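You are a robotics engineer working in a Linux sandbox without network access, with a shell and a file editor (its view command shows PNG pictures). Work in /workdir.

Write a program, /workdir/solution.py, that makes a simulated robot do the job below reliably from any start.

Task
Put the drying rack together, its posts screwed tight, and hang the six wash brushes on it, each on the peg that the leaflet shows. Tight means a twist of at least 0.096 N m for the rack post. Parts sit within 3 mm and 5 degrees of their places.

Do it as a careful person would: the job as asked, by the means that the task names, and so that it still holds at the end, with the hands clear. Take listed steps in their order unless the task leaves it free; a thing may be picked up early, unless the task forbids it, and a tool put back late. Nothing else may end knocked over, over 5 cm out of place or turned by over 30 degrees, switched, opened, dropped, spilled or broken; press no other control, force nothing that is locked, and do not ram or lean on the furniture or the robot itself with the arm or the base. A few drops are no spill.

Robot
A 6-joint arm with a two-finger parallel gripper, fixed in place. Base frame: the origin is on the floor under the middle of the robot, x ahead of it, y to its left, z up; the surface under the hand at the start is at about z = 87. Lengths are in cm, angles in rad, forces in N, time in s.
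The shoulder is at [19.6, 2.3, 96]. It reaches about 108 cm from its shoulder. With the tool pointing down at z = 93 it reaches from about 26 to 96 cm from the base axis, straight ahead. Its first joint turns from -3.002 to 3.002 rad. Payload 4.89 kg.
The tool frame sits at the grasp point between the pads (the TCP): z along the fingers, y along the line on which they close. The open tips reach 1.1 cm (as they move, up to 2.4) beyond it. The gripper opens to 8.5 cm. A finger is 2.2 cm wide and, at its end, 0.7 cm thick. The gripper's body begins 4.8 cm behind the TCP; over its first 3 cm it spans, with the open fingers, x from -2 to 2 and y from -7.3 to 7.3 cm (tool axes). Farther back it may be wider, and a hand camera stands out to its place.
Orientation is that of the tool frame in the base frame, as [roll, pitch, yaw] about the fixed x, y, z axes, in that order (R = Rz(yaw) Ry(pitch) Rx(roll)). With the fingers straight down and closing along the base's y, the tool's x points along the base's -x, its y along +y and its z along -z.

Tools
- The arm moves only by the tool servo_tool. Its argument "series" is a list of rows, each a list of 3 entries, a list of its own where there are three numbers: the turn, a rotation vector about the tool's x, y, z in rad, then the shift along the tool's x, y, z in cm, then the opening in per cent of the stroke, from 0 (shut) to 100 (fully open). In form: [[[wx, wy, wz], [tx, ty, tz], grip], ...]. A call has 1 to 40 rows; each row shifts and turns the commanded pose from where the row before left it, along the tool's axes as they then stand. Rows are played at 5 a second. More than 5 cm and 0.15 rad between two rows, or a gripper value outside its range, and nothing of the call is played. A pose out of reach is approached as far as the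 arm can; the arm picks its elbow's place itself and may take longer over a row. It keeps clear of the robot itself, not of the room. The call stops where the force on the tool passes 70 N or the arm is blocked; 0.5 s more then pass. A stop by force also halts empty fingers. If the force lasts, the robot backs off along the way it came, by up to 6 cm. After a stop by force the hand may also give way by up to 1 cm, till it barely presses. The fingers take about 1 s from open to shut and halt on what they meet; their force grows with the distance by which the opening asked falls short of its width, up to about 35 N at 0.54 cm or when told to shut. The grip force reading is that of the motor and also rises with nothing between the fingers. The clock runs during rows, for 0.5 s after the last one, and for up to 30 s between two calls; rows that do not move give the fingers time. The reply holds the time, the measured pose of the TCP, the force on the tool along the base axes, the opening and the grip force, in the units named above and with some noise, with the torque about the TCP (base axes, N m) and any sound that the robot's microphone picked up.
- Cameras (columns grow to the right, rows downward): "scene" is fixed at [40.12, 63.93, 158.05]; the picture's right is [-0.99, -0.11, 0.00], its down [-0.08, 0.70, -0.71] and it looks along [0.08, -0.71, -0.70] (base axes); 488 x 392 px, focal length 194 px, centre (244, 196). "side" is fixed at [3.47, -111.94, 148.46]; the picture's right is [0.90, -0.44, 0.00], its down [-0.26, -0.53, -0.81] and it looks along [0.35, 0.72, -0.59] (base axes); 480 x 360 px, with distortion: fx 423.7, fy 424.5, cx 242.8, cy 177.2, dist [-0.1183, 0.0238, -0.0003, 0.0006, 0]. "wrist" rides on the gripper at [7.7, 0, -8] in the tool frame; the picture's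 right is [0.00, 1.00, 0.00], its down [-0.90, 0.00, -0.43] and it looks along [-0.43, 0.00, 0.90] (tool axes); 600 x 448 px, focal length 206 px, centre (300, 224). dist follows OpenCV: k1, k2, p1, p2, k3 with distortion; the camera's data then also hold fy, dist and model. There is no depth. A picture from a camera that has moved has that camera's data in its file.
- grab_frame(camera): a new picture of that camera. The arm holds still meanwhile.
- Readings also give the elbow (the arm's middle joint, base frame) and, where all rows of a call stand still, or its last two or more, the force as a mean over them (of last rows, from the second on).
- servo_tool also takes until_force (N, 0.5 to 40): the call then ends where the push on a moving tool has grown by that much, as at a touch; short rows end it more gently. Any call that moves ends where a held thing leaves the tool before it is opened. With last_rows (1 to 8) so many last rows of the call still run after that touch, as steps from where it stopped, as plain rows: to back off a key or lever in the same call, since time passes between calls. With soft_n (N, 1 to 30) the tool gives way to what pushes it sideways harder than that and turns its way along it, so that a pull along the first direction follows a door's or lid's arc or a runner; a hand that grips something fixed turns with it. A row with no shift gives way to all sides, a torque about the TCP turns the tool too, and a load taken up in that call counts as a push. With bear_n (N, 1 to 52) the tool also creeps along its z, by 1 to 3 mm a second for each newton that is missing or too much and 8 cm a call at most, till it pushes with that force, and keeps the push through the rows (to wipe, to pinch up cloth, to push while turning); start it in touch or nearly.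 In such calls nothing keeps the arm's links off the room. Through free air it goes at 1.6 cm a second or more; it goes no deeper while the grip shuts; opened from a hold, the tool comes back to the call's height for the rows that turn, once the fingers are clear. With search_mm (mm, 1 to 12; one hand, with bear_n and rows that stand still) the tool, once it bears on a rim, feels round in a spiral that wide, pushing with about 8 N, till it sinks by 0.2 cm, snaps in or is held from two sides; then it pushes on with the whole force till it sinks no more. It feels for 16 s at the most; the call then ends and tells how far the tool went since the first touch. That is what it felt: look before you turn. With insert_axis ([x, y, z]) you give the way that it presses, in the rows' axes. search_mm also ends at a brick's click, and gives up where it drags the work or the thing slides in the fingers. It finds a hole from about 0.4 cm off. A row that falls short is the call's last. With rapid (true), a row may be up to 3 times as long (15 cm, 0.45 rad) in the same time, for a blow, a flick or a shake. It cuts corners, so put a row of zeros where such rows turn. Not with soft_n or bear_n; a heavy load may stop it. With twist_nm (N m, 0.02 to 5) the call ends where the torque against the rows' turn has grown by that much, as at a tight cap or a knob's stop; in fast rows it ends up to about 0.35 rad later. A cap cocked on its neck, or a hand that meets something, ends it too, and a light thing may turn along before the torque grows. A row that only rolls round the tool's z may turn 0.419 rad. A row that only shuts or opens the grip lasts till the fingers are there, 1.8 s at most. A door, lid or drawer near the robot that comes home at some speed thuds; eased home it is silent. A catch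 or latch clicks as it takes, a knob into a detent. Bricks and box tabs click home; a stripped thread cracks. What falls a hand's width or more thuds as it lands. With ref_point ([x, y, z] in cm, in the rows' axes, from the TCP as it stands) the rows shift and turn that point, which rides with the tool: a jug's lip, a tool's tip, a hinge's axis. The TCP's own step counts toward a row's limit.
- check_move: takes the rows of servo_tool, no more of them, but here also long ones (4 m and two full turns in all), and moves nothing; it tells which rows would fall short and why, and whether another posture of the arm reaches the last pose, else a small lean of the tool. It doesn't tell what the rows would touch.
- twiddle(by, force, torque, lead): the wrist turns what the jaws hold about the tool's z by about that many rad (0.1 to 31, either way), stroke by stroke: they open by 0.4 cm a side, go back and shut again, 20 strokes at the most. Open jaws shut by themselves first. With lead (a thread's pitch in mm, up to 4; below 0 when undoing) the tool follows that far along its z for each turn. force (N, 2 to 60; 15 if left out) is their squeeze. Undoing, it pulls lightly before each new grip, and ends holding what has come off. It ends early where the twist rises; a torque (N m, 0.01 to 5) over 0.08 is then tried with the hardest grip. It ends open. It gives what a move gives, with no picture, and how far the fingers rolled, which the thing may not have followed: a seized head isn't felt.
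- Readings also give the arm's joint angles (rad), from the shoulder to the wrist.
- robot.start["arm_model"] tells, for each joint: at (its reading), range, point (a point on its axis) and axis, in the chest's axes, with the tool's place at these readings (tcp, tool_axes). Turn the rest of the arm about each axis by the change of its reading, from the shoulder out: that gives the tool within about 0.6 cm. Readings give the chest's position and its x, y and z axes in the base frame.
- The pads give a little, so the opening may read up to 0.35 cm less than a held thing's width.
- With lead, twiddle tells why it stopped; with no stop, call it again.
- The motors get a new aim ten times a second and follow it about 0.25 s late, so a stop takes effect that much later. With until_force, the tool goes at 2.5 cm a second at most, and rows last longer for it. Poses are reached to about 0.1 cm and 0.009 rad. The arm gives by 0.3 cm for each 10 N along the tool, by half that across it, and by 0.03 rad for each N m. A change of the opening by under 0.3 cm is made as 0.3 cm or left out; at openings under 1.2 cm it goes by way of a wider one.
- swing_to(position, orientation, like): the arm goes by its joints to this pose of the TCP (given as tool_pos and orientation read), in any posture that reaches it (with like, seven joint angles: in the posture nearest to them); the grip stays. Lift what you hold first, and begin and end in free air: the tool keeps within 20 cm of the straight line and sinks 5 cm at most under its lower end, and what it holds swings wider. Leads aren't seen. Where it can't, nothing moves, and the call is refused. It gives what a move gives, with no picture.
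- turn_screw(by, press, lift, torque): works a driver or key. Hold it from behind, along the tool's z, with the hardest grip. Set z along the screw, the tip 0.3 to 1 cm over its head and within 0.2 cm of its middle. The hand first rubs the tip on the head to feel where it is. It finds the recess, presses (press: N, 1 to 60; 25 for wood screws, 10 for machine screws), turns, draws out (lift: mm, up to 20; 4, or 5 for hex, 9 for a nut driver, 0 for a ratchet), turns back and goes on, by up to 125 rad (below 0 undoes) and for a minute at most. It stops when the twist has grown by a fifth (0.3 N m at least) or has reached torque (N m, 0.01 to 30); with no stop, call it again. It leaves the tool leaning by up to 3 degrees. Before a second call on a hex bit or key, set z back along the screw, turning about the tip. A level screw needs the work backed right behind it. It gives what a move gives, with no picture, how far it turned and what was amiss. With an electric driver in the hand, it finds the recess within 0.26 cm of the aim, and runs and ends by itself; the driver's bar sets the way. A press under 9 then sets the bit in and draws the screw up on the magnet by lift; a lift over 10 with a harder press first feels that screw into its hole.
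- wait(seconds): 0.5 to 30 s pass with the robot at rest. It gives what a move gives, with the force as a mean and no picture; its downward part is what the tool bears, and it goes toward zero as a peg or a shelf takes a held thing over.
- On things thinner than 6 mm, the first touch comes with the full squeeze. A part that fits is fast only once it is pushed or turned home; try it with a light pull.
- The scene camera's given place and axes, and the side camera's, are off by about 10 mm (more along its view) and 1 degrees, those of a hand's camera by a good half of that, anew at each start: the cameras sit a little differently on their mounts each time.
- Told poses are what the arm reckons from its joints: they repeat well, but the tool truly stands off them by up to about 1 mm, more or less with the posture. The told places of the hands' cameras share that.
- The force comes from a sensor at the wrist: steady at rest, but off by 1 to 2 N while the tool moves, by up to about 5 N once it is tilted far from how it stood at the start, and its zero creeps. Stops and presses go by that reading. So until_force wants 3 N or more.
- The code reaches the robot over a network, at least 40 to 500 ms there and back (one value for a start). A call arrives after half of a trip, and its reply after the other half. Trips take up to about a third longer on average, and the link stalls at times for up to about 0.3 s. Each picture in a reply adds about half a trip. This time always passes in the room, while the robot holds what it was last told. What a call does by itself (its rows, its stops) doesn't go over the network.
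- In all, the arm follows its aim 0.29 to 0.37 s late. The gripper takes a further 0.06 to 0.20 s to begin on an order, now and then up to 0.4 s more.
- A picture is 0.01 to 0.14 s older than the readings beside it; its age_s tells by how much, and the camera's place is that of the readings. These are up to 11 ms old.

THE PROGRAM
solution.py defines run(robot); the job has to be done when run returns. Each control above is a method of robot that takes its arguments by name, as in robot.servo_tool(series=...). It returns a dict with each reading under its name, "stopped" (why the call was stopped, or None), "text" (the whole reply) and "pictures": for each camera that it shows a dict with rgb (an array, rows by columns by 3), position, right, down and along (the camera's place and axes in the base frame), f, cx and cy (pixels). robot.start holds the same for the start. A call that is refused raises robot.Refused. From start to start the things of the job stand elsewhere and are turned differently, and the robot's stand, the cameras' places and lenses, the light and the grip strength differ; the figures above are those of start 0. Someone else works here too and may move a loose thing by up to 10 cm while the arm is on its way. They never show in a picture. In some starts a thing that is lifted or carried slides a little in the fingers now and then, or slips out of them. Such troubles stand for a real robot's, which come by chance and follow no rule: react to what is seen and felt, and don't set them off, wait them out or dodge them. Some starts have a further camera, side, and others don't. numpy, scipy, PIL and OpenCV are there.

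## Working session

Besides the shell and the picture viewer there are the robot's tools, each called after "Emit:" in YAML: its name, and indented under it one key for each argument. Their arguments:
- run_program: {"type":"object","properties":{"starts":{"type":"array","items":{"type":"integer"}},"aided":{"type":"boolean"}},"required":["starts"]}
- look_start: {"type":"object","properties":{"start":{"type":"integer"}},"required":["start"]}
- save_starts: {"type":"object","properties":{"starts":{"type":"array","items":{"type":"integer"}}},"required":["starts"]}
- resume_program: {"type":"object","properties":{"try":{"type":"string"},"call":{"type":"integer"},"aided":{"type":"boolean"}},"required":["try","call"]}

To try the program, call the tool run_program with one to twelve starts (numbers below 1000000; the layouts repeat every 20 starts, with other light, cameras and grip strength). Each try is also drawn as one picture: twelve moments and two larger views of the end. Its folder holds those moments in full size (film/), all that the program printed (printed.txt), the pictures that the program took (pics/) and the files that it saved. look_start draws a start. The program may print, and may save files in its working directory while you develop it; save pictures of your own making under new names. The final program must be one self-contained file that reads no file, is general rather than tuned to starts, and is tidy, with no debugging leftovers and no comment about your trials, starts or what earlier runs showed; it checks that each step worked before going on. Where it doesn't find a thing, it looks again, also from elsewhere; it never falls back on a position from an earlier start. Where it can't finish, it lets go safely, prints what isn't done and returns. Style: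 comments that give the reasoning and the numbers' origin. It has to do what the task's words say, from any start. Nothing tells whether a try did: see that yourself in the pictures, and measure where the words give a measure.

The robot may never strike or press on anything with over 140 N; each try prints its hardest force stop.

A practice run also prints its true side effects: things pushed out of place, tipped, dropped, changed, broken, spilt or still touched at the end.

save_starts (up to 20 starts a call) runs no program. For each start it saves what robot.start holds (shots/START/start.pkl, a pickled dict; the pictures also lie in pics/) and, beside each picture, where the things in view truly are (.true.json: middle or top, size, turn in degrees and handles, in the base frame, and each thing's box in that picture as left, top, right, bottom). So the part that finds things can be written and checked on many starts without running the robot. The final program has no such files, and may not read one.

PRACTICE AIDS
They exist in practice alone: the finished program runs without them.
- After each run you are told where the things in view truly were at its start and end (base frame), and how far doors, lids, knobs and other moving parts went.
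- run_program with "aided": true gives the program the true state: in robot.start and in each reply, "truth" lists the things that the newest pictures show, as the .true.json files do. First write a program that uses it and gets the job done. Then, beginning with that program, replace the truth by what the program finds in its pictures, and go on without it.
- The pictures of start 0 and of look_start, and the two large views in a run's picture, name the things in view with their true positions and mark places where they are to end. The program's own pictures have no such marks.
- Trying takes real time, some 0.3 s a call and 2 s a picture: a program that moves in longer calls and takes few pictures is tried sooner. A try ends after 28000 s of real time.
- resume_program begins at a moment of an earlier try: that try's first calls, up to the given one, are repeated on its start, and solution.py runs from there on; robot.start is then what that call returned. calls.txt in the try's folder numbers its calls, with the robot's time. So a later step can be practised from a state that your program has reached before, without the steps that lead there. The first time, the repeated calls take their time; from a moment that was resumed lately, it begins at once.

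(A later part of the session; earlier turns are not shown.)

View /workdir/runs/097_start737/film.png

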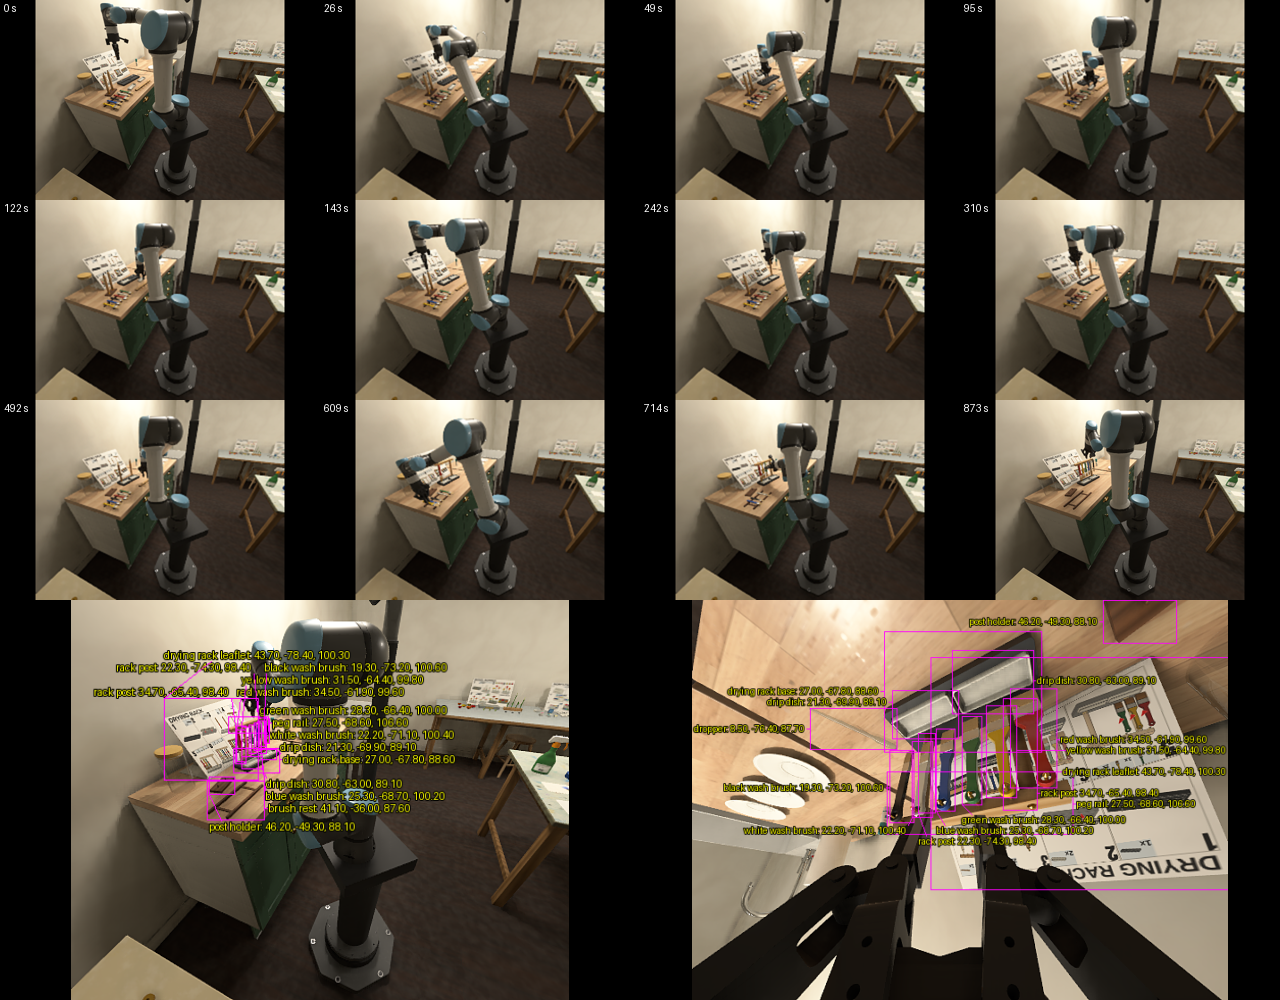

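Emit:
run_program:
  starts: [620,621,622,623,624,625,626,627,628,630,631,633]

```text
start 620: the program ran to its end; ended at 713 s after 256 calls; force stops 0; side effects: none; picture: runs/098_start620/film.png
truly, at the start (base frame, cm): drying rack base middle [46.4, -61.9, 88.6], turned -89.0 degrees; drip dish middle [36.7, -56.6, 87.8], turned -89.0 degrees; drip dish middle [36.4, -69.5, 87.8], turned -88.0 degrees; peg rail middle [27.7, -60.9, 87.8], turned -86.0 degrees; red wash brush middle [30.3, -35.8, 88.5], turned -87.0 degrees; yellow wash brush middle [29.9, -23.5, 88.5], turned -87.0 degrees; green wash brush middle [31.0, -44.0, 88.5], turned -87.0 degrees; blue wash brush middle [30.5, -27.6, 88.5], turned -87.0 degrees; white wash brush middle [31.3, -39.9, 88.5], turned -87.0 degrees; black wash brush middle [31.1, -31.7, 88.5], turned -87.0 degrees; rack post middle [47.8, -29.8, 97.6], turned -86.0 degrees; rack post middle [48.2, -36.2, 97.6], turned -86.0 degrees; brush rest middle [31.4, -33.7, 87.6], turned -87.0 degrees; post holder middle [48.0, -33.0, 88.1], turned -86.0 degrees; drying rack leaflet middle [64.0, -57.6, 100.3], turned -90.0 degrees; dropper middle [40.0, -83.0, 87.7], turned -160.0 degrees
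truly, at the end (base frame, cm): drying rack base middle [46.4, -61.7, 88.6], turned -88.0 degrees; drip dish middle [44.5, -56.0, 89.1], turned -88.0 degrees; drip dish middle [44.9, -67.6, 89.1], turned -88.0 degrees; peg rail middle [47.3, -61.7, 106.6], turned -88.0 degrees; red wash brush middle [45.6, -52.3, 99.6], turned -88.0 degrees; yellow wash brush middle [45.7, -56.0, 99.9], turned -88.0 degrees; green wash brush middle [45.9, -59.9, 100.0], turned -88.0 degrees; blue wash brush middle [46.1, -63.7, 100.2], turned -88.0 degrees; white wash brush middle [46.2, -67.5, 100.4], turned -88.0 degrees; black wash brush middle [46.2, -71.2, 100.6], turned -88.0 degrees; rack post middle [48.6, -54.1, 98.4], turned 99.0 degrees; rack post middle [49.1, -69.2, 98.4], turned 98.0 degrees; drying rack leaflet middle [64.0, -57.6, 100.3], turned -90.0 degrees; dropper middle [40.0, -83.0, 87.7], turned -160.0 degrees; brush rest middle [31.4, -33.7, 87.6], turned -87.0 degrees; post holder middle [48.0, -33.0, 88.1], turned -86.0 degrees
truly, parts that move: art cupboard drawer slides from 0 (shut) to 445 (open) mm: 0 at the start, 0 to 0 on the way, 0 at the end
The rack is built, and the brushes hang on it.

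start 621: the program ran to its end; ended at 795 s after 282 calls; force stops 0; side effects: none; picture: runs/098_start621/film.png
truly, at the start (base frame, cm): drying rack base middle [43.5, -54.7, 88.6], turned -89.0 degrees; drip dish middle [32.7, -51.1, 87.8], turned -77.0 degrees; drip dish middle [30.1, -66.0, 87.8], turned -98.0 degrees; peg rail middle [20.8, -55.7, 87.8], turned -94.0 degrees; red wash brush middle [26.5, -31.8, 88.5], turned -94.0 degrees; yellow wash brush middle [27.6, -19.6, 88.5], turned -94.0 degrees; green wash brush middle [26.3, -40.0, 88.5], turned -94.0 degrees; blue wash brush middle [27.7, -23.7, 88.5], turned -94.0 degrees; white wash brush middle [27.0, -36.0, 88.5], turned -94.0 degrees; black wash brush middle [27.8, -27.8, 88.5], turned -94.0 degrees; rack post middle [40.7, -25.4, 97.6], turned -73.0 degrees; rack post middle [42.6, -31.5, 97.6], turned -73.0 degrees; lid middle [57.0, -24.0, 103.7], turned -180.0 degrees; post holder middle [41.7, -28.4, 88.1], turned -73.0 degrees; glass storage jar middle [57.0, -24.0, 95.2], turned -180.0 degrees; brush rest middle [27.8, -29.9, 87.6], turned -94.0 degrees
truly, at the end (base frame, cm): drying rack base middle [43.5, -54.7, 88.6], turned -89.0 degrees; drip dish middle [41.7, -48.9, 89.1], turned -89.0 degrees; drip dish middle [41.9, -60.6, 89.1], turned -89.0 degrees; peg rail middle [44.4, -54.7, 106.6], turned -89.0 degrees; red wash brush middle [42.8, -45.1, 99.6], turned -88.0 degrees; yellow wash brush middle [43.0, -49.0, 99.8], turned -88.0 degrees; green wash brush middle [42.9, -52.8, 100.0], turned -88.0 degrees; blue wash brush middle [43.0, -56.6, 100.2], turned -89.0 degrees; white wash brush middle [43.2, -60.4, 100.4], turned -89.0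 degrees; black wash brush middle [43.2, -64.2, 100.6], turned -89.0 degrees; rack post middle [45.9, -47.1, 98.4], turned 113.0 degrees; rack post middle [46.1, -62.3, 98.4], turned 110.0 degrees; drying rack leaflet middle [60.9, -59.0, 100.3], turned -87.0 degrees; brush rest middle [27.8, -29.9, 87.6], turned -94.0 degrees; lid middle [57.0, -24.0, 103.7], turned -180.0 degrees; post holder middle [41.7, -28.4, 88.1], turned -73.0 degrees
truly, parts that move: art cupboard drawer slides from 0 (shut) to 445 (open) mm: 0 at the start, 0 to 0 on the way, 0 at the end
blue brush: it slipped out of the fingers
The rack is built, and the brushes hang on it.

start 622: the program ran to its end; ended at 789 s after 278 calls; force stops 0; side effects: none; picture: runs/098_start622/film.png
truly, at the start (base frame, cm): drying rack base middle [54.7, -66.8, 88.6], turned -96.0 degrees; drip dish middle [43.3, -60.8, 87.8], turned -103.0 degrees; drip dish middle [44.8, -73.8, 87.8], turned -92.0 degrees; peg rail middle [32.7, -66.9, 87.8], turned -89.0 degrees; red wash brush middle [36.2, -38.1, 88.5], turned -102.0 degrees; yellow wash brush middle [38.9, -26.1, 88.5], turned -102.0 degrees; green wash brush middle [34.9, -46.2, 88.5], turned -102.0 degrees; blue wash brush middle [38.5, -30.2, 88.5], turned -102.0 degrees; white wash brush middle [36.2, -42.2, 88.5], turned -102.0 degrees; black wash brush middle [38.1, -34.2, 88.5], turned -102.0 degrees; rack post middle [55.0, -39.7, 97.6], turned -117.0 degrees; rack post middle [52.1, -45.4, 97.6], turned -117.0 degrees; lid middle [67.0, -34.0, 103.7], turned 180.0 degrees; glass storage jar middle [67.0, -34.0, 95.2], turned 180.0 degrees; brush rest middle [37.8, -36.3, 87.6], turned -102.0 degrees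; post holder middle [53.6, -42.6, 88.1], turned -117.0 degrees
truly, at the end (base frame, cm): drying rack base middle [47.3, -63.0, 88.6], turned -96.0 degrees; drip dish middle [46.1, -57.1, 89.1], turned -96.0 degrees; drip dish middle [45.0, -68.6, 89.1], turned -96.0 degrees; peg rail middle [48.2, -63.1, 106.6], turned -96.0 degrees; red wash brush middle [47.6, -53.4, 99.6], turned -95.0 degrees; yellow wash brush middle [47.2, -57.3, 99.8], turned -96.0 degrees; green wash brush middle [47.2, -61.1, 100.0], turned -96.0 degrees; blue wash brush middle [46.5, -64.8, 100.2], turned -96.0 degrees; white wash brush middle [46.2, -68.6, 100.4], turned -96.0 degrees; black wash brush middle [45.8, -72.3, 100.6], turned -96.0 degrees; rack post middle [50.5, -55.7, 98.4], turned 59.0 degrees; rack post middle [49.0, -70.8, 98.4], turned 59.0 degrees; post holder middle [53.6, -42.6, 88.1], turned -117.0 degrees; brush rest middle [37.8, -36.3, 87.6], turned -102.0 degrees; drying rack leaflet middle [72.2, -66.5, 100.3], turned -90.0 degrees; lid middle [67.0, -34.0, 103.7], turned 180.0 degrees
truly, parts that move: art cupboard drawer slides from 0 (shut) to 445 (open) mm: 0 at the start, 0 to 0 on the way, 0 at the end
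The rack is built, and the brushes hang on it.

start 623: the program ran to its end; ended at 826 s after 279 calls; force stops 0; side effects: none; picture: runs/098_start623/film.png
truly, at the start (base frame, cm): drying rack base middle [47.2, -70.2, 88.6], turned -99.0 degrees; drip dish middle [35.9, -57.8, 87.8], turned -96.0 degrees; drip dish middle [35.7, -74.0, 87.8], turned -83.0 degrees; peg rail middle [27.8, -73.6, 87.8], turned -89.0 degrees; red wash brush middle [32.6, -40.4, 88.5], turned -89.0 degrees; yellow wash brush middle [32.7, -28.1, 88.5], turned -89.0 degrees; green wash brush middle [33.1, -48.6, 88.5], turned -89.0 degrees; blue wash brush middle [33.1, -32.2, 88.5], turned -89.0 degrees; white wash brush middle [33.5, -44.5, 88.5], turned -89.0 degrees; black wash brush middle [33.6, -36.3, 88.5], turned -89.0 degrees; rack post middle [45.3, -34.3, 97.6], turned -86.0 degrees; rack post middle [45.7, -40.7, 97.6], turned -86.0 degrees; brush rest middle [33.8, -38.3, 87.6], turned -89.0 degrees
truly, at the end (base frame, cm): drying rack base middle [44.7, -64.8, 88.6], turned -100.0 degrees; drip dish middle [44.0, -58.8, 89.1], turned -100.0 degrees; drip dish middle [42.0, -70.2, 89.1], turned -100.0 degrees; peg rail middle [45.6, -64.9, 106.6], turned -100.0 degrees; red wash brush middle [45.9, -55.4, 99.6], turned -100.0 degrees; yellow wash brush middle [45.2, -59.1, 99.8], turned -100.0 degrees; green wash brush middle [44.7, -62.9, 100.0], turned -100.0 degrees; blue wash brush middle [43.9, -66.6, 100.2], turned -100.0 degrees; white wash brush middle [43.4, -70.3, 100.4], turned -100.0 degrees; black wash brush middle [42.8, -74.2, 100.6], turned -100.0 degrees; rack post middle [48.4, -57.7, 98.4], turned 85.0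 degrees; rack post middle [45.9, -72.7, 98.4], turned 87.0 degrees; drying rack leaflet middle [66.0, -66.9, 100.3], turned -91.0 degrees; brush rest middle [33.8, -38.3, 87.6], turned -89.0 degrees; post holder middle [45.5, -37.5, 88.1], turned -86.0 degrees; lid middle [62.0, -34.0, 103.7], turned -180.0 degrees
truly, parts that move: art cupboard drawer slides from 0 (shut) to 445 (open) mm: 0 at the start, 0 to 0 on the way, 0 at the end
The rack is built, and the brushes hang on it.

start 624: the program ran to its end; ended at 816 s after 254 calls; force stops 0; side effects: none; picture: runs/098_start624/film.png
truly, at the start (base frame, cm): drying rack base middle [47.4, -58.2, 88.6], turned -85.0 degrees; drip dish middle [37.1, -51.6, 87.8], turned -91.0 degrees; drip dish middle [36.5, -64.7, 87.8], turned -98.0 degrees; peg rail middle [26.7, -62.0, 87.8], turned -97.0 degrees; red wash brush middle [33.2, -29.7, 88.5], turned -80.0 degrees; yellow wash brush middle [31.3, -17.6, 88.5], turned -80.0 degrees; green wash brush middle [34.9, -37.8, 88.5], turned -80.0 degrees; blue wash brush middle [32.4, -21.6, 88.5], turned -80.0 degrees; white wash brush middle [34.6, -33.6, 88.5], turned -80.0 degrees; black wash brush middle [33.5, -25.5, 88.5], turned -80.0 degrees; rack post middle [50.1, -23.7, 97.6], turned -106.0 degrees; rack post middle [48.4, -29.9, 97.6], turned -106.0 degrees; lid middle [62.0, -24.0, 103.7], turned 180.0 degrees; post holder middle [49.3, -26.8, 88.1], turned -106.0 degrees; glass storage jar middle [62.0, -24.0, 95.2], turned 180.0 degrees; brush rest middle [34.0, -27.5, 87.6], turned -80.0 degrees
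truly, at the end (base frame, cm): drying rack base middle [47.4, -58.2, 88.6], turned -85.0 degrees; drip dish middle [45.2, -52.5, 89.1], turned -85.0 degrees; drip dish middle [46.2, -64.1, 89.1], turned -85.0 degrees; peg rail middle [48.3, -58.1, 106.6], turned -85.0 degrees; red wash brush middle [46.1, -48.8, 99.6], turned -85.0 degrees; yellow wash brush middle [46.5, -52.6, 99.8], turned -85.0 degrees; green wash brush middle [46.9, -56.3, 100.0], turned -85.0 degrees; blue wash brush middle [47.3, -60.1, 100.2], turned -85.0 degrees; white wash brush middle [47.6, -63.8, 100.5], turned -85.0 degrees; black wash brush middle [47.7, -67.8, 100.6], turned -85.0 degrees; rack post middle [49.2, -50.4, 98.4], turned 92.0 degrees; rack post middle [50.6, -65.5, 98.4], turned 88.0 degrees; drying rack leaflet middle [66.3, -57.1, 100.3], turned -92.0 degrees; dropper middle [40.0, -78.0, 87.7], turned -160.0 degrees; brush rest middle [34.0, -27.5, 87.6], turned -80.0 degrees; lid middle [62.0, -24.0, 103.7], turned 180.0 degrees
truly, parts that move: art cupboard drawer slides from 0 (shut) to 445 (open) mm: 0 at the start, 0 to 0 on the way, 0 at the end
The rack is built, and the brushes hang on it.

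start 625: the program ran to its end; ended at 902 s after 301 calls; force stops 0; side effects: none; picture: runs/098_start625/film.png
truly, at the start (base frame, cm): drying rack base middle [43.4, -64.3, 88.6], turned 80.0 degrees; drip dish middle [31.4, -56.3, 87.8], turned -100.0 degrees; drip dish middle [31.0, -71.3, 87.8], turned -89.0 degrees; peg rail middle [22.2, -60.9, 87.8], turned 100.0 degrees; red wash brush middle [27.8, -36.9, 88.5], turned -81.0 degrees; yellow wash brush middle [26.1, -24.7, 88.5], turned -81.0 degrees; green wash brush middle [29.4, -45.0, 88.5], turned -81.0 degrees; blue wash brush middle [27.1, -28.7, 88.5], turned -81.0 degrees; white wash brush middle [29.2, -40.8, 88.5], turned -81.0 degrees; black wash brush middle [28.1, -32.7, 88.5], turned -81.0 degrees; rack post middle [42.8, -28.8, 97.6], turned -96.0 degrees; rack post middle [42.2, -35.2, 97.6], turned -96.0 degrees; lid middle [57.0, -29.0, 103.7], turned -180.0 degrees; glass storage jar middle [57.0, -29.0, 95.2], turned -180.0 degrees; post holder middle [42.5, -32.0, 88.1], turned -96.0 degrees; brush rest middle [28.6, -34.7, 87.6], turned -81.0 degrees
truly, at the end (base frame, cm): drying rack base middle [42.8, -64.3, 88.6], turned -100.0 degrees; drip dish middle [42.2, -58.3, 89.1], turned -100.0 degrees; drip dish middle [40.1, -69.7, 89.1], turned -100.0 degrees; peg rail middle [43.7, -64.5, 106.6], turned -100.0 degrees; red wash brush middle [44.1, -54.9, 99.6], turned -100.0 degrees; yellow wash brush middle [43.4, -58.6, 99.8], turned -100.0 degrees; green wash brush middle [42.9, -62.5, 100.0], turned -100.0 degrees; blue wash brush middle [42.0, -66.1, 100.2], turned -101.0 degrees; white wash brush middle [41.5, -69.9, 100.4], turned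 -101.0 degrees; black wash brush middle [40.6, -73.5, 100.6], turned -100.0 degrees; rack post middle [46.6, -57.2, 98.4], turned 75.0 degrees; rack post middle [43.9, -72.2, 98.4], turned 82.0 degrees; drying rack leaflet middle [62.3, -61.5, 100.3], turned -90.0 degrees; dropper middle [35.0, -83.0, 87.7], turned -160.0 degrees; brush rest middle [28.6, -34.7, 87.6], turned -81.0 degrees; lid middle [57.0, -29.0, 103.7], turned -180.0 degrees
truly, parts that move: art cupboard drawer slides from 0 (shut) to 445 (open) mm: 0 at the start, 0 to 0 on the way, 0 at the end
The rack is built, and the brushes hang on it.

start 626: the program ran to its end; ended at 721 s after 250 calls; force stops 0; side effects: none; picture: runs/098_start626/film.png
truly, at the start (base frame, cm): drying rack base middle [55.6, -58.3, 88.6], turned -92.0 degrees; drip dish middle [39.8, -49.2, 87.8], turned -77.0 degrees; drip dish middle [44.9, -63.1, 87.8], turned -78.0 degrees; peg rail middle [30.7, -56.9, 87.8], turned 95.0 degrees; red wash brush middle [35.3, -30.2, 88.5], turned -95.0 degrees; yellow wash brush middle [36.6, -18.0, 88.5], turned -95.0 degrees; green wash brush middle [34.9, -38.4, 88.5], turned -95.0 degrees; blue wash brush middle [36.6, -22.1, 88.5], turned -95.0 degrees; white wash brush middle [35.7, -34.4, 88.5], turned -95.0 degrees; black wash brush middle [36.6, -26.2, 88.5], turned -95.0 degrees; rack post middle [56.5, -31.5, 97.6], turned -113.0 degrees; rack post middle [54.0, -37.4, 97.6], turned -113.0 degrees; brush rest middle [36.6, -28.3, 87.6], turned -95.0 degrees; post holder middle [55.3, -34.5, 88.1], turned -113.0 degrees; lid middle [67.0, -24.0, 103.7], turned -180.0 degrees
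truly, at the end (base frame, cm): drying rack base middle [55.6, -58.3, 88.6], turned -92.0 degrees; drip dish middle [54.1, -52.4, 89.1], turned -91.0 degrees; drip dish middle [53.8, -64.0, 89.1], turned -91.0 degrees; peg rail middle [56.5, -58.3, 106.6], turned -92.0 degrees; red wash brush middle [55.4, -48.7, 99.6], turned -91.0 degrees; yellow wash brush middle [55.5, -52.6, 99.8], turned -91.0 degrees; green wash brush middle [55.2, -56.3, 100.0], turned -91.0 degrees; blue wash brush middle [55.2, -60.2, 100.2], turned -92.0 degrees; white wash brush middle [55.1, -64.0, 100.4], turned -92.0 degrees; black wash brush middle [54.8, -67.8, 100.7], turned -91.0 degrees; rack post middle [58.3, -50.8, 98.4], turned 73.0 degrees; rack post middle [57.9, -66.0, 98.4], turned 71.0 degrees; drying rack leaflet middle [72.3, -56.5, 100.3], turned -90.0 degrees; post holder middle [55.3, -34.5, 88.1], turned -113.0 degrees; dropper middle [45.0, -78.0, 87.7], turned -160.0 degrees; lid middle [67.0, -24.0, 103.7], turned -180.0 degrees
truly, parts that move: art cupboard drawer slides from 0 (shut) to 445 (open) mm: 0 at the start, 0 to 0 on the way, 0 at the end
The rack is built, and the brushes hang on it.

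start 627: the program ran to its end; ended at 882 s after 330 calls; force stops 0; side effects: none; picture: runs/098_start627/film.png
truly, at the start (base frame, cm): drying rack base middle [49.3, -67.3, 88.6], turned -91.0 degrees; drip dish middle [36.3, -58.5, 87.8], turned -92.0 degrees; drip dish middle [38.9, -76.2, 87.8], turned -79.0 degrees; peg rail middle [28.8, -64.6, 87.8], turned -88.0 degrees; red wash brush middle [36.6, -39.0, 88.5], turned -87.0 degrees; yellow wash brush middle [36.3, -26.7, 88.5], turned -87.0 degrees; green wash brush middle [37.4, -47.2, 88.5], turned -87.0 degrees; blue wash brush middle [36.9, -30.8, 88.5], turned -87.0 degrees; white wash brush middle [37.6, -43.1, 88.5], turned -87.0 degrees; black wash brush middle [37.4, -34.9, 88.5], turned -87.0 degrees; rack post middle [50.9, -34.5, 97.6], turned -83.0 degrees; rack post middle [51.7, -40.9, 97.6], turned -83.0 degrees; lid middle [62.0, -34.0, 103.7], turned 180.0 degrees; glass storage jar middle [62.0, -34.0, 95.2], turned 180.0 degrees; brush rest middle [37.7, -36.9, 87.6], turned -87.0 degrees; post holder middle [51.3, -37.7, 88.1], turned -83.0 degrees
truly, at the end (base frame, cm): drying rack base middle [44.2, -64.3, 88.6], turned -91.0 degrees; drip dish middle [42.6, -58.4, 89.1], turned -91.0 degrees; drip dish middle [42.4, -70.0, 89.1], turned -91.0 degrees; peg rail middle [45.1, -64.3, 106.6], turned -91.0 degrees; red wash brush middle [44.3, -54.7, 99.6], turned -91.0 degrees; yellow wash brush middle [44.0, -58.5, 99.8], turned -91.0 degrees; green wash brush middle [43.9, -62.4, 100.0], turned -90.0 degrees; blue wash brush middle [43.9, -66.2, 100.2], turned -91.0 degrees; white wash brush middle [43.9, -70.0, 100.4], turned -91.0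 degrees; black wash brush middle [43.7, -73.7, 100.6], turned -91.0 degrees; rack post middle [46.9, -56.7, 98.4], turned 131.0 degrees; rack post middle [46.6, -71.9, 98.4], turned 105.0 degrees; drying rack leaflet middle [66.8, -63.2, 100.3], turned -91.0 degrees; brush rest middle [37.7, -36.9, 87.6], turned -87.0 degrees; lid middle [62.0, -34.0, 103.7], turned 180.0 degrees; post holder middle [51.3, -37.7, 88.1], turned -83.0 degrees
truly, parts that move: art cupboard drawer slides from 0 (shut) to 445 (open) mm: 0 at the start, 0 to 0 on the way, 0 at the end
left post: the post can't be made out in the fingers
left post: the post stands on its stud, and has to be taken from above
green brush: the green brush has to be taken another way
The rack is built, and the brushes hang on it.

start 628: the program ran to its end; ended at 789 s after 258 calls; force stops 0; side effects: none; picture: runs/098_start628/film.png
truly, at the start (base frame, cm): drying rack base middle [49.8, -53.7, 88.6], turned -91.0 degrees; drip dish middle [38.0, -46.0, 87.8], turned -81.0 degrees; drip dish middle [37.2, -60.0, 87.8], turned -60.0 degrees; peg rail middle [26.8, -54.3, 87.8], turned -85.0 degrees; red wash brush middle [33.6, -28.1, 88.5], turned -87.0 degrees; yellow wash brush middle [33.1, -15.8, 88.5], turned -87.0 degrees; green wash brush middle [34.5, -36.2, 88.5], turned -87.0 degrees; blue wash brush middle [33.7, -19.8, 88.5], turned -87.0 degrees; white wash brush middle [34.6, -32.1, 88.5], turned -87.0 degrees; black wash brush middle [34.3, -23.9, 88.5], turned -87.0 degrees; rack post middle [46.8, -26.0, 97.6], turned -79.0 degrees; rack post middle [48.0, -32.2, 97.6], turned -79.0 degrees
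truly, at the end (base frame, cm): drying rack base middle [49.8, -53.7, 88.6], turned -91.0 degrees; drip dish middle [48.2, -47.9, 89.1], turned -91.0 degrees; drip dish middle [48.0, -59.5, 89.1], turned -91.0 degrees; peg rail middle [50.7, -53.7, 106.6], turned -91.0 degrees; red wash brush middle [49.7, -44.2, 99.6], turned -91.0 degrees; yellow wash brush middle [49.6, -48.1, 99.8], turned -92.0 degrees; green wash brush middle [49.6, -51.8, 100.0], turned -91.0 degrees; blue wash brush middle [49.4, -55.6, 100.2], turned -92.0 degrees; white wash brush middle [49.6, -59.4, 100.4], turned -91.0 degrees; black wash brush middle [49.1, -63.3, 100.6], turned -92.0 degrees; rack post middle [52.4, -46.2, 98.4], turned 103.0 degrees; rack post middle [52.1, -61.4, 98.4], turned 104.0 degrees; drying rack leaflet middle [66.5, -56.5, 100.3], turned -91.0 degrees; lid middle [62.0, -24.0, 103.7], turned -180.0 degrees; post holder middle [47.4, -29.1, 88.1], turned -79.0 degrees; brush rest middle [34.7, -25.9, 87.6], turned -87.0 degrees
truly, parts that move: art cupboard drawer slides from 0 (shut) to 445 (open) mm: 0 at the start, 0 to 0 on the way, 0 at the end
The rack is built, and the brushes hang on it.

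start 630: the program ran to its end; ended at 788 s after 257 calls; force stops 0; side effects: none; picture: runs/098_start630/film.png
truly, at the start (base frame, cm): drying rack base middle [78.5, -29.7, 88.6], turned -92.0 degrees; drip dish middle [65.8, -17.3, 87.8], turned -89.0 degrees; drip dish middle [66.3, -36.5, 87.8], turned 86.0 degrees; peg rail middle [57.9, -29.9, 87.8], turned -85.0 degrees; red wash brush middle [63.0, 1.4, 88.5], turned -88.0 degrees; yellow wash brush middle [62.8, 13.7, 88.5], turned -88.0 degrees; green wash brush middle [63.7, -6.8, 88.5], turned -88.0 degrees; blue wash brush middle [63.4, 9.6, 88.5], turned -88.0 degrees; white wash brush middle [64.0, -2.7, 88.5], turned -88.0 degrees; black wash brush middle [63.9, 5.5, 88.5], turned -88.0 degrees; rack post middle [80.2, 5.5, 97.6], turned -122.0 degrees; rack post middle [76.9, 0.1, 97.6], turned -122.0 degrees; dropper middle [70.0, -48.0, 87.7], turned -160.0 degrees; saucer middle [68.0, -72.0, 88.0], turned 180.0 degrees
truly, at the end (base frame, cm): drying rack base middle [78.5, -29.7, 88.6], turned -92.0 degrees; drip dish middle [77.0, -23.9, 89.1], turned -92.0 degrees; drip dish middle [76.6, -35.5, 89.1], turned 88.0 degrees; peg rail middle [79.4, -29.7, 106.6], turned -92.0 degrees; red wash brush middle [78.4, -20.2, 99.6], turned -92.0 degrees; yellow wash brush middle [78.5, -24.0, 99.8], turned -92.0 degrees; green wash brush middle [78.1, -27.8, 100.0], turned -92.0 degrees; blue wash brush middle [78.1, -31.7, 100.2], turned -92.0 degrees; white wash brush middle [78.0, -35.5, 100.4], turned -92.0 degrees; black wash brush middle [77.6, -39.3, 100.6], turned -92.0 degrees; rack post middle [81.3, -22.2, 98.4], turned 63.0 degrees; rack post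 middle [80.7, -37.4, 98.4], turned 59.0 degrees; drying rack leaflet middle [96.0, -24.3, 100.3], turned -88.0 degrees; dropper middle [70.0, -48.0, 87.7], turned -160.0 degrees; lid middle [92.0, 6.0, 103.7], turned 180.0 degrees; post holder middle [78.5, 2.8, 88.1], turned -122.0 degrees
truly, parts that move: art cupboard drawer slides from 0 (shut) to 445 (open) mm: 0 at the start, 0 to 0 on the way, 0 at the end
The rack is built, and the brushes hang on it.

start 631: the program ran to its end; ended at 818 s after 311 calls; force stops 0; side effects: none; picture: runs/098_start631/film.png
truly, at the start (base frame, cm): drying rack base middle [78.8, -24.4, 88.6], turned 97.0 degrees; drip dish middle [67.7, -20.5, 87.8], turned -87.0 degrees; drip dish middle [67.6, -36.3, 87.8], turned -90.0 degrees; peg rail middle [57.9, -25.9, 87.8], turned -100.0 degrees; red wash brush middle [60.5, 0.9, 88.5], turned -84.0 degrees; yellow wash brush middle [59.5, 13.2, 88.5], turned -84.0 degrees; green wash brush middle [61.7, -7.2, 88.5], turned -84.0 degrees; blue wash brush middle [60.3, 9.1, 88.5], turned -84.0 degrees; white wash brush middle [61.7, -3.1, 88.5], turned -84.0 degrees; black wash brush middle [61.1, 5.1, 88.5], turned -84.0 degrees; rack post middle [76.3, 3.3, 97.6], turned -94.0 degrees; rack post middle [75.9, -3.1, 97.6], turned -94.0 degrees; brush rest middle [61.5, 3.1, 87.6], turned -84.0 degrees; post holder middle [76.1, 0.1, 88.1], turned -94.0 degrees; lid middle [92.0, 6.0, 103.7], turned -180.0 degrees; art cupboard drawer middle [72.7, -20.0, 73.9], slid to 0.0 (shut 0.0, open 44.5)
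truly, at the end (base frame, cm): drying rack base middle [78.3, -24.4, 88.6], turned -83.0 degrees; drip dish middle [75.9, -18.9, 89.1], turned -83.0 degrees; drip dish middle [77.3, -30.4, 89.1], turned -83.0 degrees; peg rail middle [79.2, -24.4, 106.6], turned -83.0 degrees; red wash brush middle [76.7, -15.1, 99.7], turned -81.0 degrees; yellow wash brush middle [77.1, -18.8, 99.9], turned -84.0 degrees; green wash brush middle [77.7, -22.6, 100.1], turned -83.0 degrees; blue wash brush middle [78.0, -26.4, 100.3], turned -82.0 degrees; white wash brush middle [78.6, -30.2, 100.4], turned -83.0 degrees; black wash brush middle [79.0, -33.9, 100.6], turned -83.0 degrees; rack post middle [79.8, -16.6, 98.4], turned 97.0 degrees; rack post middle [81.7, -31.7, 98.4], turned 97.0 degrees; drying rack leaflet middle [97.3, -26.5, 100.3], turned -90.0 degrees; post holder middle [76.1, 0.1, 88.1], turned -94.0 degrees; lid middle [92.0, 6.0, 103.7], turned -180.0 degrees; dropper middle [70.0, -48.0, 87.7], turned -160.0 degrees
truly, parts that move: art cupboard drawer slides from 0 (shut) to 445 (open) mm: 0 at the start, 0 to 0 on the way, 0 at the end
rail: the rail is not seen in its place
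The rack is built, and the brushes hang on it.

start 633: the program ran to its end; ended at 733 s after 256 calls; force stops 0; side effects: none; picture: runs/098_start633/film.png
truly, at the start (base frame, cm): drying rack base middle [47.8, -51.3, 88.6], turned -91.0 degrees; drip dish middle [37.1, -49.8, 87.8], turned -111.0 degrees; drip dish middle [37.9, -64.9, 87.8], turned -86.0 degrees; peg rail middle [26.9, -55.7, 87.8], turned 81.0 degrees; red wash brush middle [33.8, -27.1, 88.5], turned -91.0 degrees; yellow wash brush middle [34.3, -14.8, 88.5], turned -91.0 degrees; green wash brush middle [34.0, -35.3, 88.5], turned -91.0 degrees; blue wash brush middle [34.6, -19.0, 88.5], turned -91.0 degrees; white wash brush middle [34.5, -31.3, 88.5], turned -91.0 degrees; black wash brush middle [34.9, -23.1, 88.5], turned -91.0 degrees; rack post middle [48.8, -25.0, 97.6], turned -86.0 degrees; rack post middle [49.3, -31.4, 97.6], turned -86.0 degrees; lid middle [62.0, -24.0, 103.7], turned -180.0 degrees; glass storage jar middle [62.0, -24.0, 95.2], turned -180.0 degrees; post holder middle [49.0, -28.2, 88.1], turned -86.0 degrees; brush rest middle [35.0, -25.1, 87.6], turned -91.0 degrees
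truly, at the end (base frame, cm): drying rack base middle [47.8, -51.2, 88.6], turned -91.0 degrees; drip dish middle [46.2, -45.4, 89.1], turned -91.0 degrees; drip dish middle [46.0, -57.0, 89.1], turned -91.0 degrees; peg rail middle [48.7, -51.2, 106.6], turned -91.0 degrees; red wash brush middle [47.5, -41.7, 99.6], turned -91.0 degrees; yellow wash brush middle [47.6, -45.5, 99.8], turned -91.0 degrees; green wash brush middle [47.5, -49.2, 100.0], turned -91.0 degrees; blue wash brush middle [47.4, -53.1, 100.2], turned -91.0 degrees; white wash brush middle [47.5, -56.8, 100.4], turned -91.0 degrees; black wash brush middle [47.4, -60.7, 100.6], turned -91.0 degrees; rack post middle [50.4, -43.6, 98.4], turned 94.0 degrees; rack post middle [50.2, -58.8, 98.4], turned 97.0 degrees; drying rack leaflet middle [65.2, -57.0, 100.3], turned -90.0 degrees; lid middle [62.0, -24.0, 103.7], turned -180.0 degrees; post holder middle [49.0, -28.2, 88.1], turned -86.0 degrees; brush rest middle [35.0, -25.1, 87.6], turned -91.0 degrees
truly, parts that move: art cupboard drawer slides from 0 (shut) to 445 (open) mm: 0 at the start, 0 to 0 on the way, 0 at the end
The rack is built, and the brushes hang on it.
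```

```bash
cd /workdir && md5sum solution.py my/final_097.py && wc -l solution.py && cat tools/t_097.py && ls
```

```text
47e33562cb10d5367f1d491d65116aed  solution.py
47e33562cb10d5367f1d491d65116aed  my/final_097.py
2209 solution.py
from t96 import report
R={
657:"27.0 -67.9 88.6 -144;30.8 -63.1 89.1 -144;21.3 -69.9 89.1 -145;27.6 -68.6 106.6 -144;34.5 -61.9 99.6 -143;31.6 -64.4 99.8 -144;28.4 -66.6 100.0 -144;25.4 -68.7 100.2 -144;22.3 -71.0 100.4 -145;19.1 -73.1 100.6 -145;34.7 -65.5 98.4 0;22.3 -74.3 98.4 0",
677:"27.1 -67.9 88.6 -144;30.8 -63.1 89.1 -144;21.4 -70.0 89.1 -144;27.6 -68.6 106.6 -144;34.5 -61.8 99.6 -145;31.6 -64.3 99.8 -143;28.5 -66.4 100.0 -143;25.3 -68.6 100.2 -144;22.3 -70.9 100.4 -145;19.1 -73.3 100.7 -144;34.7 -65.5 98.4 0;22.4 -74.4 98.4 0",
697:"27.0 -67.8 88.6 -144;30.7 -63.0 89.1 -144;21.3 -69.9 89.1 -144;27.5 -68.5 106.6 -144;34.5 -62.0 99.6 -144;31.4 -64.1 99.8 -144;28.4 -66.3 100.0 -144;25.2 -68.6 100.2 -144;22.2 -71.0 100.4 -144;19.1 -73.0 100.6 -144;34.6 -65.3 98.4 0;22.3 -74.3 98.4 0",
717:"27.1 -67.8 88.6 -144;30.8 -63.1 89.1 -144;21.4 -69.8 89.1 -144;27.6 -68.6 106.6 -144;34.5 -61.9 99.6 -144;31.6 -64.4 99.8 -145;28.5 -66.6 100.0 -144;25.3 -68.8 100.2 -144;22.4 -71.0 100.4 -145;19.2 -73.2 100.6 -145;34.7 -65.4 98.4 0;22.4 -74.3 98.4 0",
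737:"27.0 -67.8 88.6 -144;30.8 -63.0 89.1 -144;21.3 -69.9 89.1 -144;27.5 -68.6 106.6 -144;34.5 -61.9 99.6 -144;31.5 -64.4 99.8 -144;28.3 -66.4 100.0 -144;25.3 -68.7 100.2 -144;22.2 -71.1 100.4 -143;19.3 -73.2 100.6 -145;34.7 -65.4 98.4 0;22.3 -74.3 98.4 0",
757:"27.0 -67.9 88.6 -144;30.6 -63.1 89.1 -144;21.2 -69.9 89.1 -144;27.5 -68.6 106.6 -144;34.4 -61.8 99.6 -143;31.4 -64.2 99.8 -144;28.2 -66.3 100.0 -144;25.1 -68.5 100.2 -144;22.2 -70.9 100.4 -144;19.1 -73.0 100.6 -144;34.6 -65.4 98.4 0;22.3 -74.4 98.4 0",
609:"35.3 -63.2 88.6 -134;38.1 -57.9 89.1 46;30.1 -66.2 89.1 -134;35.9 -63.8 106.6 -134;41.6 -56.1 99.6 -134;39.0 -58.9 99.9 -134;36.4 -61.6 100.0 -134;33.8 -64.5 100.2 -135;31.1 -67.1 100.4 -135;28.4 -69.7 100.6 -135;42.4 -59.5 98.4 0;31.8 -70.4 98.4 0",
612:"38.0 -68.4 88.6 -137;41.1 -63.3 89.1 43;32.5 -71.1 89.1 -137;38.6 -69.0 106.6 -137;44.6 -61.6 99.6 -137;41.9 -64.2 99.9 -137;39.1 -66.9 100.0 -138;36.3 -69.3 100.2 -137;33.5 -72.0 100.4 -138;30.7 -74.6 100.6 -137;45.2 -65.1 98.4 0;34.1 -75.4 98.4 0"}
report(R)
build.sh
dev.sh
my
pics
runs
shots
solution.py
src
start0
tools
```

Emit:
run_program:
  starts: [634,635,636,638,639]

```text
start 634: the program ran to its end; ended at 719 s after 274 calls; force stops 0; side effects: none; picture: runs/099_start634/film.png
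truly, at the start (base frame, cm): drying rack base middle [47.5, -65.2, 88.6], turned -85.0 degrees; drip dish middle [35.8, -55.7, 87.8], turned -91.0 degrees; drip dish middle [37.2, -68.4, 87.8], turned -90.0 degrees; peg rail middle [28.0, -63.4, 87.8], turned -91.0 degrees; red wash brush middle [31.5, -35.2, 88.5], turned -100.0 degrees; yellow wash brush middle [33.9, -23.2, 88.5], turned -100.0 degrees; green wash brush middle [30.4, -43.4, 88.5], turned -100.0 degrees; blue wash brush middle [33.5, -27.3, 88.5], turned -100.0 degrees; white wash brush middle [31.5, -39.4, 88.5], turned -100.0 degrees; black wash brush middle [33.2, -31.4, 88.5], turned -100.0 degrees; rack post middle [45.0, -37.1, 97.6], turned -90.0 degrees; rack post middle [45.0, -43.5, 97.6], turned -90.0 degrees; brush rest middle [33.0, -33.4, 87.6], turned -100.0 degrees; post holder middle [45.0, -40.3, 88.1], turned -90.0 degrees; lid middle [62.0, -29.0, 103.7], turned 180.0 degrees; glass storage jar middle [62.0, -29.0, 95.2], turned 180.0 degrees
truly, at the end (base frame, cm): drying rack base middle [46.0, -63.3, 88.6], turned -85.0 degrees; drip dish middle [43.8, -57.7, 89.1], turned -85.0 degrees; drip dish middle [44.7, -69.2, 89.1], turned -85.0 degrees; peg rail middle [46.9, -63.2, 106.6], turned -85.0 degrees; red wash brush middle [44.9, -53.8, 99.6], turned -86.0 degrees; yellow wash brush middle [45.2, -57.7, 99.8], turned -85.0 degrees; green wash brush middle [45.4, -61.4, 100.0], turned -85.0 degrees; blue wash brush middle [45.9, -65.1, 100.2], turned -85.0 degrees; white wash brush middle [46.1, -69.1, 100.4], turned -85.0 degrees; black wash brush middle [46.4, -72.7, 100.6], turned -84.0 degrees; rack post middle [47.8, -55.5, 98.4], turned 96.0 degrees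; rack post middle [49.1, -70.7, 98.4], turned 99.0 degrees; drying rack leaflet middle [67.1, -61.6, 100.3], turned -90.0 degrees; post holder middle [45.0, -40.3, 88.1], turned -90.0 degrees; dropper middle [40.0, -83.0, 87.7], turned -160.0 degrees; brush rest middle [33.0, -33.4, 87.6], turned -100.0 degrees
truly, parts that move: art cupboard drawer slides from 0 (shut) to 445 (open) mm: 0 at the start, 0 to 0 on the way, 0 at the end
The rack is built, and the brushes hang on it.

start 635: the program ran to its end; ended at 743 s after 250 calls; force stops 0; side effects: none; picture: runs/099_start635/film.png
truly, at the start (base frame, cm): drying rack base middle [43.4, -63.8, 88.6], turned -77.0 degrees; drip dish middle [29.1, -56.2, 87.8], turned -92.0 degrees; drip dish middle [31.8, -69.3, 87.8], turned -86.0 degrees; peg rail middle [21.6, -60.4, 87.8], turned -92.0 degrees; red wash brush middle [24.7, -32.9, 88.5], turned -90.0 degrees; yellow wash brush middle [24.9, -20.6, 88.5], turned -90.0 degrees; green wash brush middle [25.1, -41.1, 88.5], turned -90.0 degrees; blue wash brush middle [25.3, -24.7, 88.5], turned -90.0 degrees; white wash brush middle [25.5, -37.0, 88.5], turned -90.0 degrees; black wash brush middle [25.7, -28.8, 88.5], turned -90.0 degrees; rack post middle [42.6, -36.9, 97.6], turned -61.0 degrees; rack post middle [45.7, -42.6, 97.6], turned -61.0 degrees
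truly, at the end (base frame, cm): drying rack base middle [43.4, -63.8, 88.6], turned -77.0 degrees; drip dish middle [40.5, -58.5, 89.1], turned -77.0 degrees; drip dish middle [43.1, -69.8, 89.1], turned -77.0 degrees; peg rail middle [44.3, -63.6, 106.6], turned -77.0 degrees; red wash brush middle [40.9, -54.7, 99.6], turned -77.0 degrees; yellow wash brush middle [41.8, -58.4, 99.8], turned -77.0 degrees; green wash brush middle [42.6, -62.1, 100.0], turned -77.0 degrees; blue wash brush middle [43.5, -65.8, 100.2], turned -77.0 degrees; white wash brush middle [44.4, -69.5, 100.4], turned -77.0 degrees; black wash brush middle [45.0, -73.2, 100.6], turned -77.0 degrees; rack post middle [44.2, -55.9, 98.4], turned 137.0 degrees; rack post middle [47.5, -70.7, 98.4], turned 143.0 degrees; drying rack leaflet middle [62.2, -61.5, 100.3], turned -90.0 degrees; dropper middle [35.0, -83.0, 87.7], turned -160.0 degrees; post holder middle [44.1, -39.7, 88.1], turned -61.0 degrees; lid middle [57.0, -29.0, 103.7], turned 180.0 degrees
The rack is built, and the brushes hang on it.

start 636: the program ran to its end; ended at 1024 s after 352 calls; force stops 0; side effects: none; picture: runs/099_start636/film.png
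truly, at the start (base frame, cm): drying rack base middle [58.7, -69.8, 88.6], turned 98.0 degrees; drip dish middle [47.4, -56.9, 87.8], turned -102.0 degrees; drip dish middle [47.6, -73.2, 87.8], turned -80.0 degrees; peg rail middle [37.7, -69.2, 87.8], turned -81.0 degrees; red wash brush middle [41.1, -38.8, 88.5], turned -94.0 degrees; yellow wash brush middle [42.1, -26.5, 88.5], turned -94.0 degrees; green wash brush middle [41.0, -47.0, 88.5], turned -94.0 degrees; blue wash brush middle [42.2, -30.7, 88.5], turned -94.0 degrees; white wash brush middle [41.6, -42.9, 88.5], turned -94.0 degrees; black wash brush middle [42.4, -34.8, 88.5], turned -94.0 degrees; rack post middle [56.2, -41.7, 97.6], turned -95.0 degrees; rack post middle [55.6, -48.1, 97.6], turned -95.0 degrees
truly, at the end (base frame, cm): drying rack base middle [47.6, -62.3, 88.6], turned -82.0 degrees; drip dish middle [45.1, -56.8, 89.1], turned -82.0 degrees; drip dish middle [46.7, -68.3, 89.1], turned -82.0 degrees; peg rail middle [48.5, -62.2, 106.6], turned -82.0 degrees; red wash brush middle [45.8, -53.0, 99.6], turned -81.0 degrees; yellow wash brush middle [46.6, -56.7, 99.8], turned -81.0 degrees; green wash brush middle [46.9, -60.5, 100.0], turned -82.0 degrees; blue wash brush middle [47.4, -64.3, 100.2], turned -82.0 degrees; white wash brush middle [48.3, -68.1, 100.4], turned -82.0 degrees; black wash brush middle [48.5, -71.8, 100.6], turned -82.0 degrees; rack post middle [49.0, -54.5, 98.4], turned 101.0 degrees; rack post middle [51.1, -69.5, 98.4], turned 101.0 degrees; post holder middle [55.9, -44.9, 88.1], turned -95.0 degrees; brush rest middle [42.4, -36.8, 87.6], turned -94.0 degrees; dropper middle [50.0, -88.0, 87.7], turned -160.0 degrees; drying rack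 leaflet middle [77.0, -66.9, 100.3], turned -90.0 degrees
truly, parts that move: art cupboard drawer slides from 0 (shut) to 445 (open) mm: 0 at the start, 0 to 0 on the way, 0 at the end
The rack is built, and the brushes hang on it.

start 638: the program ran to its end; ended at 774 s after 251 calls; force stops 0; side effects: none; picture: runs/099_start638/film.png
truly, at the start (base frame, cm): drying rack base middle [48.5, -58.5, 88.6], turned -87.0 degrees; drip dish middle [39.3, -50.5, 87.8], turned -91.0 degrees; drip dish middle [37.5, -63.7, 87.8], turned -90.0 degrees; peg rail middle [27.1, -54.9, 87.8], turned -76.0 degrees; red wash brush middle [35.4, -30.1, 88.5], turned -92.0 degrees; yellow wash brush middle [36.0, -17.8, 88.5], turned -92.0 degrees; green wash brush middle [35.5, -38.3, 88.5], turned -92.0 degrees; blue wash brush middle [36.2, -21.9, 88.5], turned -92.0 degrees; white wash brush middle [36.0, -34.2, 88.5], turned -92.0 degrees; black wash brush middle [36.5, -26.0, 88.5], turned -92.0 degrees; rack post middle [50.6, -28.2, 97.6], turned -106.0 degrees; rack post middle [48.9, -34.3, 97.6], turned -106.0 degrees; lid middle [62.0, -24.0, 103.7], turned -180.0 degrees; glass storage jar middle [62.0, -24.0, 95.2], turned -180.0 degrees; post holder middle [49.7, -31.2, 88.1], turned -106.0 degrees; brush rest middle [36.6, -28.1, 87.6], turned -92.0 degrees
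truly, at the end (base frame, cm): drying rack base middle [48.5, -58.4, 88.6], turned -87.0 degrees; drip dish middle [46.4, -52.7, 89.1], turned -87.0 degrees; drip dish middle [47.2, -64.3, 89.1], turned -87.0 degrees; peg rail middle [49.4, -58.3, 106.6], turned -87.0 degrees; red wash brush middle [47.4, -48.9, 99.6], turned -86.0 degrees; yellow wash brush middle [47.8, -52.7, 99.9], turned -87.0 degrees; green wash brush middle [47.9, -56.5, 100.0], turned -87.0 degrees; blue wash brush middle [48.2, -60.4, 100.2], turned -87.0 degrees; white wash brush middle [48.5, -64.1, 100.4], turned -86.0 degrees; black wash brush middle [48.5, -67.9, 100.6], turned -87.0 degrees; rack post middle [50.5, -50.7, 98.4], turned 82.0 degrees; rack post middle [51.4, -65.8, 98.4], turned 84.0 degrees; drying rack leaflet middle [65.8, -57.1, 100.3], turned -90.0 degrees; dropper middle [40.0, -78.0, 87.7], turned -160.0 degrees; post holder middle [49.8, -31.2, 88.1], turned -106.0 degrees; brush rest middle [36.6, -28.1, 87.6], turned -92.0 degrees
truly, parts that move: art cupboard drawer slides from 0 (shut) to 445 (open) mm: 0 at the start, 0 to 0 on the way, 0 at the end
The rack is built, and the brushes hang on it.

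start 639: the program ran to its end; ended at 823 s after 288 calls; force stops 0; side effects: none; picture: runs/099_start639/film.png
truly, at the start (base frame, cm): drying rack base middle [50.1, -58.6, 88.6], turned 91.0 degrees; drip dish middle [37.7, -54.5, 87.8], turned -62.0 degrees; drip dish middle [36.0, -68.5, 87.8], turned -63.0 degrees; peg rail middle [26.5, -64.5, 87.8], turned -92.0 degrees; red wash brush middle [33.2, -36.7, 88.5], turned -84.0 degrees; yellow wash brush middle [32.1, -24.5, 88.5], turned -84.0 degrees; green wash brush middle [34.6, -44.8, 88.5], turned -84.0 degrees; blue wash brush middle [32.9, -28.5, 88.5], turned -84.0 degrees; white wash brush middle [34.5, -40.7, 88.5], turned -84.0 degrees; black wash brush middle [33.8, -32.6, 88.5], turned -84.0 degrees; rack post middle [48.3, -29.7, 97.6], turned -99.0 degrees; rack post middle [47.4, -36.1, 97.6], turned -99.0 degrees; brush rest middle [34.2, -34.6, 87.6], turned -84.0 degrees; dropper middle [40.0, -83.0, 87.7], turned -160.0 degrees; post holder middle [47.8, -32.9, 88.1], turned -99.0 degrees
truly, at the end (base frame, cm): drying rack base middle [49.7, -58.5, 88.6], turned -91.0 degrees; drip dish middle [48.1, -52.7, 89.1], turned -90.0 degrees; drip dish middle [47.9, -64.3, 89.1], turned -91.0 degrees; peg rail middle [50.6, -58.6, 106.6], turned -91.0 degrees; red wash brush middle [49.4, -49.0, 99.6], turned -91.0 degrees; yellow wash brush middle [49.4, -52.9, 99.8], turned -91.0 degrees; green wash brush middle [49.3, -56.7, 100.0], turned -91.0 degrees; blue wash brush middle [49.3, -60.4, 100.2], turned -90.0 degrees; white wash brush middle [49.2, -64.2, 100.4], turned -91.0 degrees; black wash brush middle [49.1, -68.0, 100.6], turned -91.0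 degrees; rack post middle [52.3, -51.0, 98.4], turned 90.0 degrees; rack post middle [52.1, -66.2, 98.4], turned 83.0 degrees; drying rack leaflet middle [67.3, -61.5, 100.3], turned -90.0 degrees; lid middle [62.0, -29.0, 103.7], turned -180.0 degrees; brush rest middle [34.2, -34.6, 87.6], turned -84.0 degrees; post holder middle [47.8, -32.9, 88.1], turned -99.0 degrees
truly, parts that move: art cupboard drawer slides from 0 (shut) to 445 (open) mm: 0 at the start, 0 to 0 on the way, 0 at the end
The rack is built, and the brushes hang on it.
```

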